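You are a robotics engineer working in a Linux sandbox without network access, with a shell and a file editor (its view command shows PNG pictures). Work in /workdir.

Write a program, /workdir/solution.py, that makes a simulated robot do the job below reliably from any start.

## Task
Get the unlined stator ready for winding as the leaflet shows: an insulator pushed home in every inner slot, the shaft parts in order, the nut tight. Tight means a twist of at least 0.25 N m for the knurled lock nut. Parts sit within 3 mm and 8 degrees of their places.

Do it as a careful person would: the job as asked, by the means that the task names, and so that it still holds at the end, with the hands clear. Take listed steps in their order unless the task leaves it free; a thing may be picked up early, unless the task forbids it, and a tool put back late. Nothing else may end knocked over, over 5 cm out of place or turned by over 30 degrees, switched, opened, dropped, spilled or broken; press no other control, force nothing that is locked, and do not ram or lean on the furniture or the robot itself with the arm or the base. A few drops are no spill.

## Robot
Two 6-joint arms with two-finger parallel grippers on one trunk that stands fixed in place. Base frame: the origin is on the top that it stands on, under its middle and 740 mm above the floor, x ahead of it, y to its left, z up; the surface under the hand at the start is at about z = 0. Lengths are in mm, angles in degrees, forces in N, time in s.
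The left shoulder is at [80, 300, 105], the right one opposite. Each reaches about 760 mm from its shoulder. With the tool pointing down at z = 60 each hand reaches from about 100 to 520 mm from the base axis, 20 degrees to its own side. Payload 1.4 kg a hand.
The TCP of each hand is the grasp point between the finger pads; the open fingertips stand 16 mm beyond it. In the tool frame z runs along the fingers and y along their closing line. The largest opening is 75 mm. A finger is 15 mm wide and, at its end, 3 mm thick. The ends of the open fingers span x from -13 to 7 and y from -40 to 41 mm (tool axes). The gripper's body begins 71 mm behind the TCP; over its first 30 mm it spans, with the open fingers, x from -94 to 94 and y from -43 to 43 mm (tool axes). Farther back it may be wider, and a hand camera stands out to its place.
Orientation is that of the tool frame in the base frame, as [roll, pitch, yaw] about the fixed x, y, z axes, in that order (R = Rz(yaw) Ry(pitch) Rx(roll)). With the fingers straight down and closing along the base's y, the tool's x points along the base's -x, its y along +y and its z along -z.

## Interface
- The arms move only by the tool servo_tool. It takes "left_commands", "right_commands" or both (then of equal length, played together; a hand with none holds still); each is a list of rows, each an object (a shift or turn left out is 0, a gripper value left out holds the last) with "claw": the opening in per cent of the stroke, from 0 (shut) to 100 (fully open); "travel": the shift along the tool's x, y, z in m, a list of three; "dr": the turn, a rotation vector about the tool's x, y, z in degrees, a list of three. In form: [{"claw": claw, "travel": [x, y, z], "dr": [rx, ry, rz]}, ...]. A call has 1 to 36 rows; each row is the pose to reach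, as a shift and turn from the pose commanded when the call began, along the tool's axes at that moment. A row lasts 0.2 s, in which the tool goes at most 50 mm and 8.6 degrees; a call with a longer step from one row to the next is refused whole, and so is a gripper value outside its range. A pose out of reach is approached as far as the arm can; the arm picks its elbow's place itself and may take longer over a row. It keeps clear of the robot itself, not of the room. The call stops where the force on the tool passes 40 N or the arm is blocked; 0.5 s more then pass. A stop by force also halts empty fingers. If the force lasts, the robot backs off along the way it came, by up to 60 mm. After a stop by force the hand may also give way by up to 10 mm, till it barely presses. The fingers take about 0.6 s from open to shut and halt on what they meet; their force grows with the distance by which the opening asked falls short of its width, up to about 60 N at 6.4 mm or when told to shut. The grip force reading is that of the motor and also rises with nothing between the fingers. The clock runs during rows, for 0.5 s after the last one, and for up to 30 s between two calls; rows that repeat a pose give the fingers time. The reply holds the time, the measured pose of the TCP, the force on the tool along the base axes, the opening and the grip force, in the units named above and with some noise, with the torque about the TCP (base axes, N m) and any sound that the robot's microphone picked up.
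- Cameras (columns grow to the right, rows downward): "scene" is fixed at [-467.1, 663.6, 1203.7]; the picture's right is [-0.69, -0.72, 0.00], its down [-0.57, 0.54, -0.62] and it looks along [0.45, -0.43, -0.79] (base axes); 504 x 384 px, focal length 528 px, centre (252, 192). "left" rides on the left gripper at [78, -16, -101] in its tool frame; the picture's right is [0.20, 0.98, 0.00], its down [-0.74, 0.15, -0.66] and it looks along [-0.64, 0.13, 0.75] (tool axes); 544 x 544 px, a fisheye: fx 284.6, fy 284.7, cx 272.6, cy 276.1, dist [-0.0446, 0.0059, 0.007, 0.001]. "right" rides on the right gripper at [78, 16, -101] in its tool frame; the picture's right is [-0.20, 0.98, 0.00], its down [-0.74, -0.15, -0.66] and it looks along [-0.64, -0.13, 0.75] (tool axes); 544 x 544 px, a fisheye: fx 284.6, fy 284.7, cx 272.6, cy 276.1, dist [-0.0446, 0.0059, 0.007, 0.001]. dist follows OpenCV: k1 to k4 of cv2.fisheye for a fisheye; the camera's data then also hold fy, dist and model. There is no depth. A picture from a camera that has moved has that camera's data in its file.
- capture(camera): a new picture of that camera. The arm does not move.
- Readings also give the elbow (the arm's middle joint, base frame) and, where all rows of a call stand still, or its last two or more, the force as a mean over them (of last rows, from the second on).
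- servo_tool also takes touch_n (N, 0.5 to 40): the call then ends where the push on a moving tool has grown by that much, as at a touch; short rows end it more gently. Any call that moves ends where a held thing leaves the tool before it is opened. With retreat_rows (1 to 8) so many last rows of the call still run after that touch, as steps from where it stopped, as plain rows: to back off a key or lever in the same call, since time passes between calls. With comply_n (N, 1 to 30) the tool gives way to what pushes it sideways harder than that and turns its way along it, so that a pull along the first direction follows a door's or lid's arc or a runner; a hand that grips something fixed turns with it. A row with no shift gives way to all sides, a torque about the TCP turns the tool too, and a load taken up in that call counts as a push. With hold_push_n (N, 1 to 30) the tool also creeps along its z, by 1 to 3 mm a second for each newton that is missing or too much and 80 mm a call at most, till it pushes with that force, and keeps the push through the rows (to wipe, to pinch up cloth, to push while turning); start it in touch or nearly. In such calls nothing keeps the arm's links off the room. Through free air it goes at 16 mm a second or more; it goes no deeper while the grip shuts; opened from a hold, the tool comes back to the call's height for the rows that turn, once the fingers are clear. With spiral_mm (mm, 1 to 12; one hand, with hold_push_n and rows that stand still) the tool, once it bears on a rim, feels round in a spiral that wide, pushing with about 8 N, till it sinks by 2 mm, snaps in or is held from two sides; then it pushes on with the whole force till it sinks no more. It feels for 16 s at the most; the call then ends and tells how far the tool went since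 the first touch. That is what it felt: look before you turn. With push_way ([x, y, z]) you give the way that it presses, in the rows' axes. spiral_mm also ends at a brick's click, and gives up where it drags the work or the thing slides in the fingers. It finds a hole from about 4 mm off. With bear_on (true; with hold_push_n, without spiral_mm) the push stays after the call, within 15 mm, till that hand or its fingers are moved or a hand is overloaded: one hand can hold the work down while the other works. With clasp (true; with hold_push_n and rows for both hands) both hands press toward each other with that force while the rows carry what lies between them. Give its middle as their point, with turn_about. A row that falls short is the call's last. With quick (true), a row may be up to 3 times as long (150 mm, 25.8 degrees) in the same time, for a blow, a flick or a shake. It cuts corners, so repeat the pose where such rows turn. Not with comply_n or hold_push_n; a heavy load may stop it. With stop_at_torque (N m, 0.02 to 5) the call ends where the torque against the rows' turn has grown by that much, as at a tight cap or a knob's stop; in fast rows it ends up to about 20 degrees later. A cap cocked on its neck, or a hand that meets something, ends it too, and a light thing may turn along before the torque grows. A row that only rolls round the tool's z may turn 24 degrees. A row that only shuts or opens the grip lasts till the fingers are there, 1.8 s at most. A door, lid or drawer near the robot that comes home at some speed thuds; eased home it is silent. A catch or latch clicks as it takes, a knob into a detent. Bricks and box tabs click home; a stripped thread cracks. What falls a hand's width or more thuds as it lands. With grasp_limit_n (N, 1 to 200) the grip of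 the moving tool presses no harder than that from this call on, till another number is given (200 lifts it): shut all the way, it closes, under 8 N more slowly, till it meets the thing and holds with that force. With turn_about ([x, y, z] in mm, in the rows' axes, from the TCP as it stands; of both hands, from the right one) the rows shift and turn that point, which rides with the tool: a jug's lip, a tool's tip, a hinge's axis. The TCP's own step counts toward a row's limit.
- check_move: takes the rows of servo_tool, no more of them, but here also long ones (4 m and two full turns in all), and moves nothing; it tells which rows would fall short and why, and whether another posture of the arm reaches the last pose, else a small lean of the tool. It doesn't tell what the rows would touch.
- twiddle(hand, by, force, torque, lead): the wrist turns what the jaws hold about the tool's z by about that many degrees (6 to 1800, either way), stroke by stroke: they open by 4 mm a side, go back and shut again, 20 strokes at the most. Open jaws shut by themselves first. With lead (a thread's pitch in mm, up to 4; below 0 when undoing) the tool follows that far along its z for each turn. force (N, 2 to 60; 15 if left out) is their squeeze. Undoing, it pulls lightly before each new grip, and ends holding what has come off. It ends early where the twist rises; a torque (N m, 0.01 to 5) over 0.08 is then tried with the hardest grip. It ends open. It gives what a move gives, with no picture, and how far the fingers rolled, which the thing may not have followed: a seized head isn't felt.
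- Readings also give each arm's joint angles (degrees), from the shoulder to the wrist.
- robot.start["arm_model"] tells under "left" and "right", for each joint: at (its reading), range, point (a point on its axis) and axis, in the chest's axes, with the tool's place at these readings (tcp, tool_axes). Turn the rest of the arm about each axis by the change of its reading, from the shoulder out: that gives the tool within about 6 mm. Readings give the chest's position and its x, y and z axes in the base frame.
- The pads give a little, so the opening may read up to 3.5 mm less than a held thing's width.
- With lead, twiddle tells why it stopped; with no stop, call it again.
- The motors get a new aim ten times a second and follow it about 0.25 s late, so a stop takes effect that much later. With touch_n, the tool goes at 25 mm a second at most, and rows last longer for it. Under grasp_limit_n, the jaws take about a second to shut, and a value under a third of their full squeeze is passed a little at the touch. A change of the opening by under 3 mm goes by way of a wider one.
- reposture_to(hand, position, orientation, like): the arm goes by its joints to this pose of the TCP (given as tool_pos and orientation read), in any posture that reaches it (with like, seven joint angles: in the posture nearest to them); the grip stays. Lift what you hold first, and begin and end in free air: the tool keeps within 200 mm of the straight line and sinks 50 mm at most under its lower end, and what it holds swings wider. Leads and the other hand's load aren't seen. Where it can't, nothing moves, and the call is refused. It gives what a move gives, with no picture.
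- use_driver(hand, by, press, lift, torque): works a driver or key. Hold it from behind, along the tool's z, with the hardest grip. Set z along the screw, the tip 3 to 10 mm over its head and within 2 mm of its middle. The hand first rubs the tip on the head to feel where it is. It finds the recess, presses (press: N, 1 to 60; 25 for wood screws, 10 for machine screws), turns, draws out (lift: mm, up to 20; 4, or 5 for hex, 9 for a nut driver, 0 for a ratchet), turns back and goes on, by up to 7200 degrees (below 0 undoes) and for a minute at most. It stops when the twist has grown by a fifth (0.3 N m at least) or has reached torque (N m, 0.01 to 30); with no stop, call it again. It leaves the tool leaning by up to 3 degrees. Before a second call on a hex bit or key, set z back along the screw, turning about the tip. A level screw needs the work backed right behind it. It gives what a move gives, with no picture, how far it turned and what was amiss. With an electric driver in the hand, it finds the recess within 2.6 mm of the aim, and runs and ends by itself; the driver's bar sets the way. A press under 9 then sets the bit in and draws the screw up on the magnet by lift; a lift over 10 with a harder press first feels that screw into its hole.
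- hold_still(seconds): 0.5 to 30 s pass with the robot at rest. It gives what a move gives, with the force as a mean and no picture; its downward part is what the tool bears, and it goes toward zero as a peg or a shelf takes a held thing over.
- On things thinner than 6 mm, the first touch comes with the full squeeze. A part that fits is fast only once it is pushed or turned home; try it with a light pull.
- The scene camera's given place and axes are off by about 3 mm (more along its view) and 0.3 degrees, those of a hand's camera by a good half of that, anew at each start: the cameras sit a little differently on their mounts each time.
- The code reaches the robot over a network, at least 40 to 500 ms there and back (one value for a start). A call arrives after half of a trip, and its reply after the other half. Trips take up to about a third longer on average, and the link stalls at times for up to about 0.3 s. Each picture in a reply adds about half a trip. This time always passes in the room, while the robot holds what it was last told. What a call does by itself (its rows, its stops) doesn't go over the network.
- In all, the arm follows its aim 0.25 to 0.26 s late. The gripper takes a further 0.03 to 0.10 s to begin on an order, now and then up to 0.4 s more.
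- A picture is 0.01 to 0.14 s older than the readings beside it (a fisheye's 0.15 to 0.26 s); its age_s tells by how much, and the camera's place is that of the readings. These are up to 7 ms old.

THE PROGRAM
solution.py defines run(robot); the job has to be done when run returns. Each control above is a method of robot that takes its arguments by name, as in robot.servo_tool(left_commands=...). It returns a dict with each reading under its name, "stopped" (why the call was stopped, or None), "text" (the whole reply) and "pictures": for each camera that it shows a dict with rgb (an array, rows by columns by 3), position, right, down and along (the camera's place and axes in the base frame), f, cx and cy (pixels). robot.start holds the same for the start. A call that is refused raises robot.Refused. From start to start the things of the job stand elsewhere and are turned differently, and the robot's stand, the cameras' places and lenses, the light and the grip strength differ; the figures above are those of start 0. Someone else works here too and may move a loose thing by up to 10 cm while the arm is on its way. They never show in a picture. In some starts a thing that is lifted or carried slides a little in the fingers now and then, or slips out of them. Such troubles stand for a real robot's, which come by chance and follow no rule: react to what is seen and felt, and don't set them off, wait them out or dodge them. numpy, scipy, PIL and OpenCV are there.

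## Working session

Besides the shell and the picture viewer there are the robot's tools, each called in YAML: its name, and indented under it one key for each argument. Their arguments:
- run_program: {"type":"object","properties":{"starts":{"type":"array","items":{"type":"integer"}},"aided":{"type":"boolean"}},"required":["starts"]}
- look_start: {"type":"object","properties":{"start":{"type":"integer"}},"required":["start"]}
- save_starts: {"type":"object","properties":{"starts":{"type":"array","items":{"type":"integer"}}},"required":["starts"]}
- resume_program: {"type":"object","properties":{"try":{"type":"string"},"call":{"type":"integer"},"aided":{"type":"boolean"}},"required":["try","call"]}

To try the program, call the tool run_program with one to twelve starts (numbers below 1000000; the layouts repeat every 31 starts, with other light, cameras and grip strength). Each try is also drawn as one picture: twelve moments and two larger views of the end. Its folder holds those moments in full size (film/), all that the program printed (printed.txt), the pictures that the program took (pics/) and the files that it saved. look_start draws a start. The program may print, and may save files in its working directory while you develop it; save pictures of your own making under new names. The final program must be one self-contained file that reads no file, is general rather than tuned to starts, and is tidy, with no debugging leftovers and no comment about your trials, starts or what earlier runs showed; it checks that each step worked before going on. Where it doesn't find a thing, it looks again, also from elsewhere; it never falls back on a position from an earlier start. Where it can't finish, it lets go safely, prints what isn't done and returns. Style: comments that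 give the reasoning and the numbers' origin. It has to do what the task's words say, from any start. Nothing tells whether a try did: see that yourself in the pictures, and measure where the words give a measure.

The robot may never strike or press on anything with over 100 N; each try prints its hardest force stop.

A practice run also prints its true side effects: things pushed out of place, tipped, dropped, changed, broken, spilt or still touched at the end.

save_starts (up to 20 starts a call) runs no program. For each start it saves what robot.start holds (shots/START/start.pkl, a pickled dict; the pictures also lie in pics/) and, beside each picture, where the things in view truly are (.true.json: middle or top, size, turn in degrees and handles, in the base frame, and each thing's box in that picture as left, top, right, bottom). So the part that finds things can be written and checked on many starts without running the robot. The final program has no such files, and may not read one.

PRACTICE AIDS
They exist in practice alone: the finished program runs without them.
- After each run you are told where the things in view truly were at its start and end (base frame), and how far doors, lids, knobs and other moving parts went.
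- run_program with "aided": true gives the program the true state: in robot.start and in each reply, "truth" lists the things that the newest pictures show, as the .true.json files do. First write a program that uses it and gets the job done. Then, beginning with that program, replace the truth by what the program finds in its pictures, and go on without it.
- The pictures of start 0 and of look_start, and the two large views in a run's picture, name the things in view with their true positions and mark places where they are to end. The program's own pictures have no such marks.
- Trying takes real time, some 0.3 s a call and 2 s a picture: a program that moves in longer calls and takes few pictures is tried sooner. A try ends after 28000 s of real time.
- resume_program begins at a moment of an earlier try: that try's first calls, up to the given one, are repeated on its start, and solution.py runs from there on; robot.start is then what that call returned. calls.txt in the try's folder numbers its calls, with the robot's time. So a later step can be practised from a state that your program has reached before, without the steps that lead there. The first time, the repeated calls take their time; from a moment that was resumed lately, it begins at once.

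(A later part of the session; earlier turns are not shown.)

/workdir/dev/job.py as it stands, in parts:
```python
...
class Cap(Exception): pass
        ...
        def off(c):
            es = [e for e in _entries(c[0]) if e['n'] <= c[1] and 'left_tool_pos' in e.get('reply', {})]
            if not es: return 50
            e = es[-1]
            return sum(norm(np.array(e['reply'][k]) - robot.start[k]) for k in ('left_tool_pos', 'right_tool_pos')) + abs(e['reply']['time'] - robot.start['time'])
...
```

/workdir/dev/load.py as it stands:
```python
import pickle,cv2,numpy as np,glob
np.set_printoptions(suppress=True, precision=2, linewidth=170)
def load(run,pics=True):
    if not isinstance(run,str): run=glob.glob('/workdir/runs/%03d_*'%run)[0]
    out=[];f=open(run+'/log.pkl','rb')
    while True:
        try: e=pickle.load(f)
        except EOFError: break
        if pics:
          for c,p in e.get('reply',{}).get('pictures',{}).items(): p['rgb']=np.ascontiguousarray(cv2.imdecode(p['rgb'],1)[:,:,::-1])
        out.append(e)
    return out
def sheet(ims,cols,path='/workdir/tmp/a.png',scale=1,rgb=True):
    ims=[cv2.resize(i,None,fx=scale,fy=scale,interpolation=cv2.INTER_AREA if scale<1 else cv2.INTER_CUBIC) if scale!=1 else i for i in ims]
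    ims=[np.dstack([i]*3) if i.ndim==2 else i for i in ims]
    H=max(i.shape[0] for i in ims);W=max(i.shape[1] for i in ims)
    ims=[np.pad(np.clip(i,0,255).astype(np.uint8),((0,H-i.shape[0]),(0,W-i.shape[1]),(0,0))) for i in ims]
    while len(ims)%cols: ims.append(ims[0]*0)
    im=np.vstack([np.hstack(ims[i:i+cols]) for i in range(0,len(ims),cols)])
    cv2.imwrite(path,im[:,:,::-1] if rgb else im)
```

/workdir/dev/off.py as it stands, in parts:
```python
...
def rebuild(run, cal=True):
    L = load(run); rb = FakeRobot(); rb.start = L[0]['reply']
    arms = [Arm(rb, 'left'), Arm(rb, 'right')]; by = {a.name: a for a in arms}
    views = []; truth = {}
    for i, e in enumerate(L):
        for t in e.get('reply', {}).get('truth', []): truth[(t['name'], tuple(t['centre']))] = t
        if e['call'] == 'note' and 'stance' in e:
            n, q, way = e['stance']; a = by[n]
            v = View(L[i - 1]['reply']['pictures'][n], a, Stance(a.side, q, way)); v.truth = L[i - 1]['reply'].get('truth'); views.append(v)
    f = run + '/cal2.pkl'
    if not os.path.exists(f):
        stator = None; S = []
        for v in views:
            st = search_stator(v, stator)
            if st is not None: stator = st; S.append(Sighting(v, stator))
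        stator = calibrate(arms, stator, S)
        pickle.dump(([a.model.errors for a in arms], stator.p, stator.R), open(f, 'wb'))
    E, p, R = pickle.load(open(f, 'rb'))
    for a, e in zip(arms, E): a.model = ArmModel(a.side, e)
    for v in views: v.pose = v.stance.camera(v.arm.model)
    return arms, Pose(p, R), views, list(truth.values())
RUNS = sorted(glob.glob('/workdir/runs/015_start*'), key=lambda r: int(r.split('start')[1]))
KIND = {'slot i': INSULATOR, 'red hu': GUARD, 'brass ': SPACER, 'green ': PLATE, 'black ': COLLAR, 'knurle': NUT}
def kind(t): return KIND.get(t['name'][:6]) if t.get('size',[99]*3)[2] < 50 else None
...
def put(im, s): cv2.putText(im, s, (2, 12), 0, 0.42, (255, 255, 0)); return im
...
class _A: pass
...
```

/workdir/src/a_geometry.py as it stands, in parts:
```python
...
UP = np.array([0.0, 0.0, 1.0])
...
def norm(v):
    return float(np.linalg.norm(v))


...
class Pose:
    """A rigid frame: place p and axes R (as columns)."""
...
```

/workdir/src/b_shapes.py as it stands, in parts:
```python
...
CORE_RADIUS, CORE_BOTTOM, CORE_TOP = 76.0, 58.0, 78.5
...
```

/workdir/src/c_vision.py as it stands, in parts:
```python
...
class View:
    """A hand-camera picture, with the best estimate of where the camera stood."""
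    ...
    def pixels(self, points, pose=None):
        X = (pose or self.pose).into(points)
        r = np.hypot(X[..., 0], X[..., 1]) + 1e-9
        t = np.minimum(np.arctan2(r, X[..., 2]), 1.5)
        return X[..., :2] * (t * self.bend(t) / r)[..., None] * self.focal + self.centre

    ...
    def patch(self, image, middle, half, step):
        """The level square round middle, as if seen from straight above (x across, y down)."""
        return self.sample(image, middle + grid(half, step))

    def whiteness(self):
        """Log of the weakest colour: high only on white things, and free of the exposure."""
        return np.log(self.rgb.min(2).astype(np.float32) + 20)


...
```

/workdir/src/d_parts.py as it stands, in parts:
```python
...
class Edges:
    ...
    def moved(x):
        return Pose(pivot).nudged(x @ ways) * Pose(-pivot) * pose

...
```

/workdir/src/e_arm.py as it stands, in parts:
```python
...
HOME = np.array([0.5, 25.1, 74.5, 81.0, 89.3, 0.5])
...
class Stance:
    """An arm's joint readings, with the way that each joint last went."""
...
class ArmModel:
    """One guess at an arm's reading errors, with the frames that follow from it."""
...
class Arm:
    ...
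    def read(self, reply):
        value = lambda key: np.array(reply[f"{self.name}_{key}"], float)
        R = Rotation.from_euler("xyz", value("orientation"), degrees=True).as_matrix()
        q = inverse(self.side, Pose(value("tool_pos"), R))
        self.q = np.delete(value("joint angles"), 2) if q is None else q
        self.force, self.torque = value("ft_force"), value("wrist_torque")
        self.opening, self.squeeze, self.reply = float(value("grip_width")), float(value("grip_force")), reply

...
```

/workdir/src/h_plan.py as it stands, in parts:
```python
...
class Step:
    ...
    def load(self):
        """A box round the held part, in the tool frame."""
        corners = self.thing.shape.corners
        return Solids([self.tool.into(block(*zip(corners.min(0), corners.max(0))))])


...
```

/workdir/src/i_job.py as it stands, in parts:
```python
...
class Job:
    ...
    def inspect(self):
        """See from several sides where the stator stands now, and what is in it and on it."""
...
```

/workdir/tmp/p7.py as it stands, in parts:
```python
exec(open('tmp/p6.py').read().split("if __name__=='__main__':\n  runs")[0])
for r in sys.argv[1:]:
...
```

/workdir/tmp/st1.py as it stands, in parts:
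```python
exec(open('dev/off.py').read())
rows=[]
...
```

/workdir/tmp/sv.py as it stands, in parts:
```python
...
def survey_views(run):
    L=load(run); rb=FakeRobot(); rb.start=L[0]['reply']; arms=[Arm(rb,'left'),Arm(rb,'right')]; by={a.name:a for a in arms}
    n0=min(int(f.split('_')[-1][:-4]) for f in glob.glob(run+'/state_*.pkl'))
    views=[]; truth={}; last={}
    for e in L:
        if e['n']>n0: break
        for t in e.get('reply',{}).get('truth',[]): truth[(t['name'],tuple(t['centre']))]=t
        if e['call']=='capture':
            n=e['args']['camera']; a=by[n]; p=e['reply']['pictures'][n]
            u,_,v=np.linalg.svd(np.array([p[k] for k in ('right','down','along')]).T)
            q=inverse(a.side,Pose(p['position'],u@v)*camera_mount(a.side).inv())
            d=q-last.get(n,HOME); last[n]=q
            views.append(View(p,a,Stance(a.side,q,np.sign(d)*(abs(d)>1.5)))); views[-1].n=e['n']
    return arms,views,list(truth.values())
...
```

View /workdir/tmp/a.png

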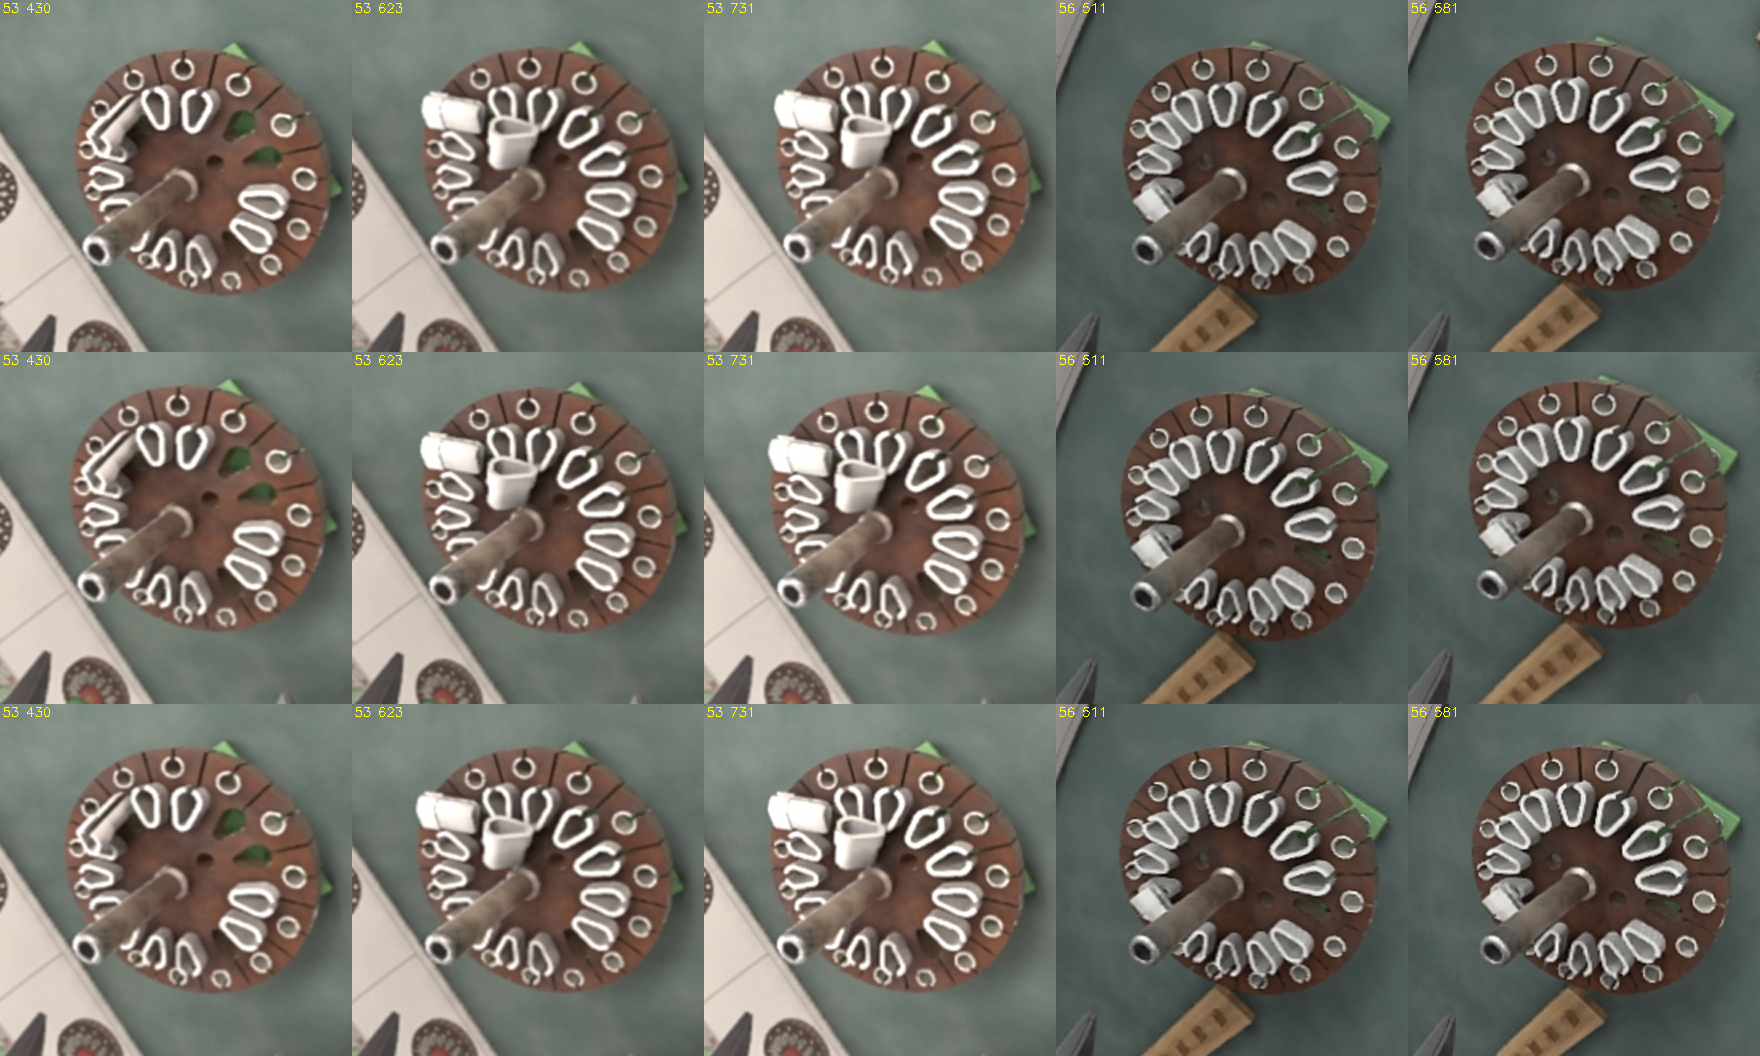

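```bash
cd /workdir && cat > tmp/st2.py <<'EOF'
exec(open('dev/off.py').read())
def inspections(pattern):
    """(run, n, scene-like stator, views, truth) for each inspect."""
    for run in sorted(glob.glob('/workdir/runs/'+pattern)):
        L=load(run,pics=False); caps=[]; groups={}
        for e in L:
            if e['call']=='capture': caps.append(e)
            if e['call']=='note' and e.get('tag')=='inspect':
                a=_A(); a.name=e['arm']; a.side=1 if a.name=='left' else -1; a.model=ArmModel(a.side,e['errors']); a.opening=e['opening']
                cam=Pose(*e['cam'])
                c=min([c for c in caps[-7:] if a.name in c['reply']['pictures']],key=lambda c:norm(np.array(c['reply']['pictures'][a.name]['position'])-cam.p)+100*norm(np.array(c['reply']['pictures'][a.name]['right'])-cam.R[:,0])+1e-3*(e['n']-c['n']))
                p=dict(c['reply']['pictures'][a.name]); p['rgb']=np.ascontiguousarray(cv2.imdecode(p['rgb'],1)[:,:,::-1])
                v=View(p,a,Stance(a.side,HOME,np.zeros(6))); v.pose=cam
                g=groups.setdefault(e['n'],[Pose(*e['pose']).moved(-CORE_TOP*UP),[],{}]); g[1].append(v)
                for t in c['reply'].get('truth',[]): g[2][t['name'],tuple(t['centre'])]=t
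        for n,(st,views,T) in groups.items(): yield os.path.basename(run),n,st,views,list(T.values())
def strays_of(st,T): return [t for t in T if kind(t) and norm((t['centre']-st.p)[:2])<90 and t['centre'][2]>77 and (t.get('tilt',0)>8 or t['centre'][2]>90) and norm((t['centre']-st.p)[:2])>4]
if __name__=='__main__':
  ims=[]
  for run,n,st,views,T in inspections('027_start5[36]'):
    S=strays_of(st,T); print(run,n,len(views),[(t['centre'],t['yaw'],t['tilt'],t['size']) for t in S])
    if n in (430,623,511):
        for v in views: ims.append(put(cv2.resize(cv2.getRectSubPix(v.rgb,(220,220),tuple(map(float,v.pixels(st.p+CORE_TOP*UP)))),None,fx=1.6,fy=1.6,interpolation=cv2.INTER_CUBIC),'%d'%n))
        ims.append(cv2.resize(np.clip((views[0].patch(views[0].whiteness(),st.p+95*UP,90,1.)-3.8)*150,0,255),(352,352)))
  sheet(ims,4)
EOF
python3 tmp/st2.py
```

```text
027_start53 228 3 []
027_start53 430 3 [([288.0, 42.0, 92.0], -156.0, 35, [23.0, 15.0, 32.0])]
027_start53 623 3 [([275.0, 68.0, 90.0], -50.0, 63, [23.0, 15.0, 32.0]), ([294.0, 33.0, 84.0], -140.0, 86, [23.0, 15.0, 32.0])]
027_start53 731 3 [([275.0, 68.0, 90.0], -50.0, 63, [23.0, 15.0, 32.0]), ([294.0, 32.0, 84.0], -140.0, 86, [23.0, 15.0, 32.0])]
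027_start53 830 3 [([275.0, 68.0, 90.0], -50.0, 63, [23.0, 15.0, 32.0]), ([294.0, 32.0, 84.0], -140.0, 86, [23.0, 15.0, 32.0])]
027_start53 929 3 [([275.0, 68.0, 90.0], -50.0, 63, [23.0, 15.0, 32.0]), ([294.0, 32.0, 84.0], -140.0, 86, [23.0, 15.0, 32.0])]
027_start56 299 3 [([278.0, 334.0, 190.0], 160.0, 41, [23.0, 15.0, 32.0]), ([279.0, 386.0, 184.0], -157.0, 16, [23.0, 15.0, 32.0]), ([237.0, 374.0, 193.0], -87.0, 29, [23.0, 15.0, 32.0])]
027_start56 511 3 [([311.0, 424.0, 95.0], -119.0, 86, [23.0, 15.0, 32.0])]
027_start56 529 3 [([311.0, 424.0, 95.0], -119.0, 86, [23.0, 15.0, 32.0])]
027_start56 581 3 [([311.0, 424.0, 95.0], -119.0, 86, [23.0, 15.0, 32.0])]
```

View /workdir/tmp/a.png

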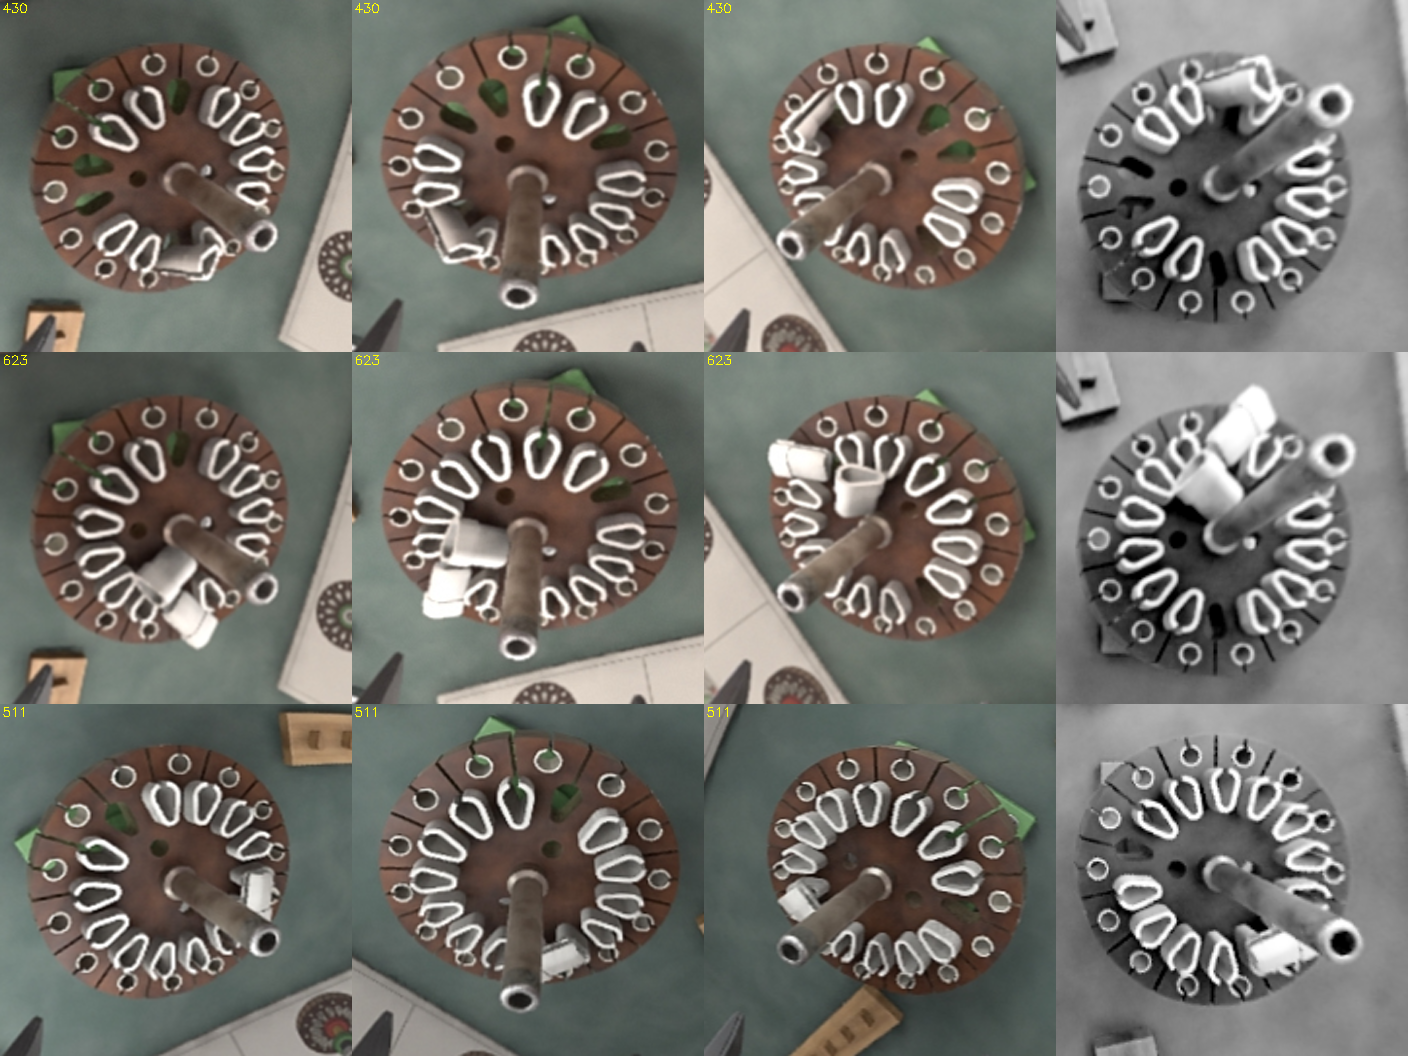

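```bash
cd /workdir; wc -l src/*.py; cat src/a_geometry.py src/b_shapes.py
```

```text
   161 src/a_geometry.py
   123 src/b_shapes.py
   172 src/c_vision.py
   203 src/d_parts.py
   232 src/e_arm.py
    65 src/f_calibrate.py
   331 src/g_scene.py
   427 src/h_plan.py
   632 src/i_job.py
  2346 total
import collections
import contextlib
import functools
import itertools
import math
import re

import cv2
import numpy as np
from scipy.optimize import least_squares, linear_sum_assignment
from scipy.spatial import ConvexHull
from scipy.spatial.transform import Rotation

# Lengths are in mm and angles in degrees throughout.

# ---------------------------------------------------------------- geometry

UP = np.array([0.0, 0.0, 1.0])
DOWN = np.diag([-1.0, 1.0, -1.0])      # tool axes with the fingers straight down


def rot_x(a):
    c, s = math.cos(math.radians(a)), math.sin(math.radians(a))
    return np.array([[1, 0, 0], [0, c, -s], [0, s, c]])


def rot_y(a):
    c, s = math.cos(math.radians(a)), math.sin(math.radians(a))
    return np.array([[c, 0, s], [0, 1, 0], [-s, 0, c]])


def rot_z(a):
    c, s = math.cos(math.radians(a)), math.sin(math.radians(a))
    return np.array([[c, -s, 0], [s, c, 0], [0, 0, 1]])


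def from_rotvec(v):
    return cv2.Rodrigues(np.radians(np.asarray(v, float)))[0]


def to_rotvec(R):
    return Rotation.from_matrix(R).as_rotvec(degrees=True)


def norm(v):
    return float(np.linalg.norm(v))


def wrap(a, period=360.0):
    return (a + period / 2) % period - period / 2


def heading(v):
    return math.degrees(math.atan2(v[1], v[0]))


def polar(radius, angle):
    a = np.radians(angle)
    return np.stack([radius * np.cos(a), radius * np.sin(a), 0 * a * radius], -1)


class Pose:
    """A rigid frame: place p and axes R (as columns)."""

    def __init__(self, p, R=np.eye(3)):
        self.p, self.R = np.array(p, float), R

    def __mul__(self, other):
        return Pose(self.p + self.R @ other.p, self.R @ other.R)

    def inv(self):
        return Pose(-self.R.T @ self.p, self.R.T)

    def out(self, points):
        """Points given in this frame, in the parent frame."""
        return np.asarray(points, float) @ self.R.T + self.p

    def into(self, points):
        return (np.asarray(points, float) - self.p) @ self.R

    def moved(self, shift):
        return Pose(self.p + shift, self.R)

    def nudged(self, x):
        """Shifted by x[:3] and turned about its own origin by the rotation vector x[3:]."""
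        return Pose(self.p + x[:3], from_rotvec(x[3:6]) @ self.R)

    def toward(self, other, t):
        turn = from_rotvec(t * to_rotvec(other.R @ self.R.T))
        return Pose(self.p + t * (other.p - self.p), turn @ self.R)

    def apart(self, other):
        return norm(self.p - other.p), norm(to_rotvec(self.R @ other.R.T))


# -------------------------------------------------------------- kinematics
# Link lengths and joint ranges are those of robot.start["arm_model"], taken at the
# readings (0, 0, 90, 0, 90, 0). The two arms mirror each other; side is +1 for the left.

JOINT_LOW = np.array([-148.0, -88, 2, -88, 2, -118])
JOINT_HIGH = np.array([173.0, 118, 175, 88, 178, 118])
FLANGE = np.array([[0, 0, 1.0], [0, 1, 0], [-1, 0, 0]])


def shoulder(side):
    return np.array([60.0, 300.0 * side, 105.0])


def chain(side, q):
    """The tool's pose, a point on each joint's axis, and the axes."""
    R1 = rot_z(-side * q[0])
    p2 = shoulder(side) + 20 * R1[:, 0]
    p3 = p2 + 264 * (R1 @ rot_y(q[1]))[:, 2]
    p4 = p3 + R1 @ rot_y(q[1] + q[2] - 90) @ [245, 0, 60]
    R4 = R1 @ rot_y(q[1] + q[2] + q[3] - 90)
    p5 = p4 + 74 * R4[:, 0]
    R5 = R4 @ rot_z(side * (q[4] - 90))
    R6 = R5 @ rot_x(-side * q[5])
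    axes = [-side * UP, R1[:, 1], R1[:, 1], R1[:, 1], side * R4[:, 2], -side * R5[:, 0]]
    return (Pose(p5 + R6 @ [166.3, 0, -44], R6 @ FLANGE),
            np.array([shoulder(side), p2, p3, p4, p5, p5]), np.array(axes))


def forward(side, q):
    return chain(side, q)[0]


def inverse(side, pose):
    """Joint angles (elbow up) for a tool pose, or None if it lies too far off."""
    wrist = pose.p - 166.3 * pose.R[:, 2] - 44 * pose.R[:, 0] - shoulder(side)
    azimuth = heading(wrist)
    M = rot_z(-azimuth) @ pose.R @ FLANGE.T
    pitch = wrap(heading([M[0, 0], -M[2, 0]]) - 90) + 90
    sway = math.degrees(math.asin(max(-1.0, min(1.0, M[1, 0]))))
    M = rot_z(-sway) @ rot_y(-pitch) @ M
    r = math.hypot(wrist[0], wrist[1]) - 20 - 74 * math.cos(math.radians(pitch))
    z = wrist[2] + 74 * math.sin(math.radians(pitch))
    span = math.hypot(r, z)
    cosine = (264 ** 2 + span ** 2 - 245 ** 2 - 60 ** 2) / (2 * 264 * span)
    if abs(cosine) > 1:
        return None
    q2 = math.atan2(r, z) - math.acos(cosine)
    forearm = heading([r - 264 * math.sin(q2), 264 * math.cos(q2) - z]) + heading([245, 60])
    q2 = math.degrees(q2)
    return np.array([-side * azimuth, q2, forearm - q2 + 90, pitch - forearm,
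                     90 + side * sway, -side * heading([M[1, 1], M[2, 1]])])


def joint_room(q):
    """Degrees left before the nearest end of a joint's range."""
    return -180.0 if q is None else float(min((q - JOINT_LOW).min(), (JOINT_HIGH - q).min()))


def camera_mount(side):
    """The hand camera in the tool frame, as specified."""
    u, _, v = np.linalg.svd([[0.2030 * side, -0.7385, -0.6430],
                             [0.9792, 0.1535 * side, 0.1328 * side],
                             [0.0, -0.6566, 0.7543]])
    return Pose([78.0, -16.0 * side, -101.0], u @ v)


# ------------------------------------------------------------------ shapes
# Sizes were measured in hand-camera pictures, against the arms' own travel.

SLOTS = 14
SLOT_STEP = 360.0 / SLOTS
CORE_RADIUS, CORE_BOTTOM, CORE_TOP = 76.0, 58.0, 78.5
EYELET_CIRCLE, EYELET_RADIUS = 65.6, 5.3       # the white liners of the outer slots, flush with the core
SLOT_CIRCLE = 50.1                     # the middle of each inner slot's wide end
SHAFT_RADIUS, SHAFT_TOP = 7.5, 164.0
EYELETS = polar(EYELET_CIRCLE, np.arange(SLOTS) * SLOT_STEP) + CORE_TOP * UP


def circle(radius):
    return polar(radius, np.arange(0, 360, 10.0))


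def teardrop(radius):
    """An insulator's outline round the middle of its wide end; the narrow end lies toward -x."""
    flank = 90 + TAPER
    return np.r_[polar(radius, np.linspace(-flank, flank, 15)),
                 polar(radius - 3.1, np.linspace(flank, 360 - flank, 9)) - [TEARDROP_LENGTH, 0, 0]]


def resting_axes(down):
    """The axes of a part that rests with this direction of its own frame down."""
    down = np.array(down) / norm(down)
    axis = np.cross(UP, down)
    return from_rotvec((axis / norm(axis) if norm(axis) else np.array([1, 0, 0]))
                       * math.degrees(math.acos(-down[2])))


class Shape:
    """A kind of part. Its frame has the origin in its foot and z along its bore.

    tint weighs the logs of red, green and blue so that the part is lighter than all that lies
    round it, by about contrast; downs are the directions on which it can rest.
    """

    def __init__(self, name, layers, bore, tint, contrast, downs, period=0.0):
        self.name, self.bore, self.tint, self.contrast, self.period = name, bore, tint, contrast, period
        self.solids = [np.r_[outline + low * UP, outline + high * UP] for outline, low, high in layers]
        self.corners = np.concatenate(self.solids)
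        self.middle = (self.corners.min(0) + self.corners.max(0)) / 2
        self.height, self.radius = self.corners[:, 2].max(), self.corners[:, 0].max()
        self.rests = [resting_axes(down) for down in downs]

    def resting(self, R, middle, floor):
        """The pose with these axes that has its middle over that point and lies on the floor."""
        p = middle - R @ self.middle
        return Pose([p[0], p[1], floor - (self.corners @ R[2]).min()], R)


def ring(name, diameter, height, bore, tint, contrast, period=0.0):
    return Shape(name, [(circle(diameter / 2), 0, height)], circle(bore / 2), tint, contrast,
                 [(0, 0, -1), (1, 0, 0)], period)


TEARDROP_LENGTH, TAPER = 11.9, 15.0    # between the middles of the two round ends; a flank's slant
BODY_LENGTH = 21.5                     # what goes into the slot; the cuff stays above the core
WHITE = (0.5, -2.0, 2.5)
# Lying, an insulator rests on its cuff and its foot, so 3.7 degrees off level.
INSULATOR = Shape("insulator", [(teardrop(7.4), BODY_LENGTH, 32.0), (teardrop(6.0), 0, BODY_LENGTH)],
                  teardrop(4.8), WHITE, 0.5,
                  [(0, 0, -1), (-0.26, 0.97, -0.065), (-0.26, -0.97, -0.065), (1, 0, -0.065), (0, 0, 1)], 360.0)
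CUFF = Shape("cuff", [(teardrop(7.4), BODY_LENGTH, 32.0)], teardrop(4.8), WHITE, 0.5, [])     # what shows of one in its slot
GUARD = ring("red hub guard", 52, 12, 19.5, (1, -1, 0), 0.9)
SPACER = ring("brass spacer", 24.5, 34, 15.5, (0.6, 0.4, -1), 0.7)
PLATE = ring("green index plate", 53, 10, 15.5, (-0.3, 1.6, -0.8), 0.6, SLOT_STEP)
COLLAR = ring("black collar", 30, 20, 15.5, (0.8, -1.8, 0), 1.0)
NUT = ring("lock nut", 36, 14, 15.0, (1.0, -1.2, 1.2), 0.5)
SHAFT_PARTS = [GUARD, SPACER, PLATE, COLLAR, NUT]      # in the leaflet's order
COLOURED = [GUARD, SPACER, PLATE]
WEIGHTS = {INSULATOR: 0.0, GUARD: 0.25, SPACER: 0.75, PLATE: 1.0, COLLAR: 0.6, NUT: 0.7}   # N, from the wrist's sag


class Solids:
    """Some convex bodies, each given by its corners."""

    def __init__(self, bodies):
        faces = [np.unique(ConvexHull(body).equations.round(5), axis=0) for body in bodies]
        self.corners, self.faces = np.concatenate(bodies), np.concatenate(faces)
        self.firsts = np.cumsum([0] + [len(f) for f in faces[:-1]])

    def outside(self, points):
        return points @ self.faces[:, :3].T + self.faces[:, 3]

    def gap(self, points):
        """How far the nearest of these points is from the bodies, or a little less."""
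        return float(np.maximum.reduceat(self.outside(points), self.firsts, 1).min()) if len(points) else 99.0

    def hide(self, eye, points, margin):
        """Which points lie behind one of the bodies, grown by margin, as seen from eye."""
        near, far = self.outside(eye) - margin, self.outside(points) - margin
        cross = near / (near - far + 1e-9)
        enter = np.maximum.reduceat(np.where(far < near, cross, 0), self.firsts, 1)
        leave = np.minimum.reduceat(np.where(far >= near, cross, 1), self.firsts, 1)
        return (enter < np.minimum(leave, 1)).any(1)


def block(xs, ys, zs):
    return np.array(list(itertools.product(xs, ys, zs)), float)


def finger_bodies(opening):
    """The fingers in the tool frame: flat wedges, 3 mm thick at the tip and 25 mm at the root."""
    profile = [(6, 16), (10, -65), (-97, -65), (-97, -53), (-9, 16)]
    finger = np.array([(x, opening / 2 + thick * (3 + 0.28 * (16 - z)), z) for x, z in profile for thick in (0, 1)])
    return [finger, finger * [1, -1, 1], block((-100, 10), (-43, 43), (-65, -101))]


@functools.cache
def fingers(opening):
    return Solids(finger_bodies(opening))


@functools.cache
def hand(side, opening):
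    """The whole hand in the tool frame: fingers and palm, wrist, camera and its stalk."""
    wrist = np.array([[x - 44, y, z] for x, y, _ in polar(36.0, np.arange(0, 360, 45.0)) for z in (-100, -200)])
    return Solids(finger_bodies(opening) + [wrist, block((68, 110), (-31 * side, -side), (-97, -139)),
                                            block((-20, 72), (-31 * side, 15 * side), (-108, -139))])
```

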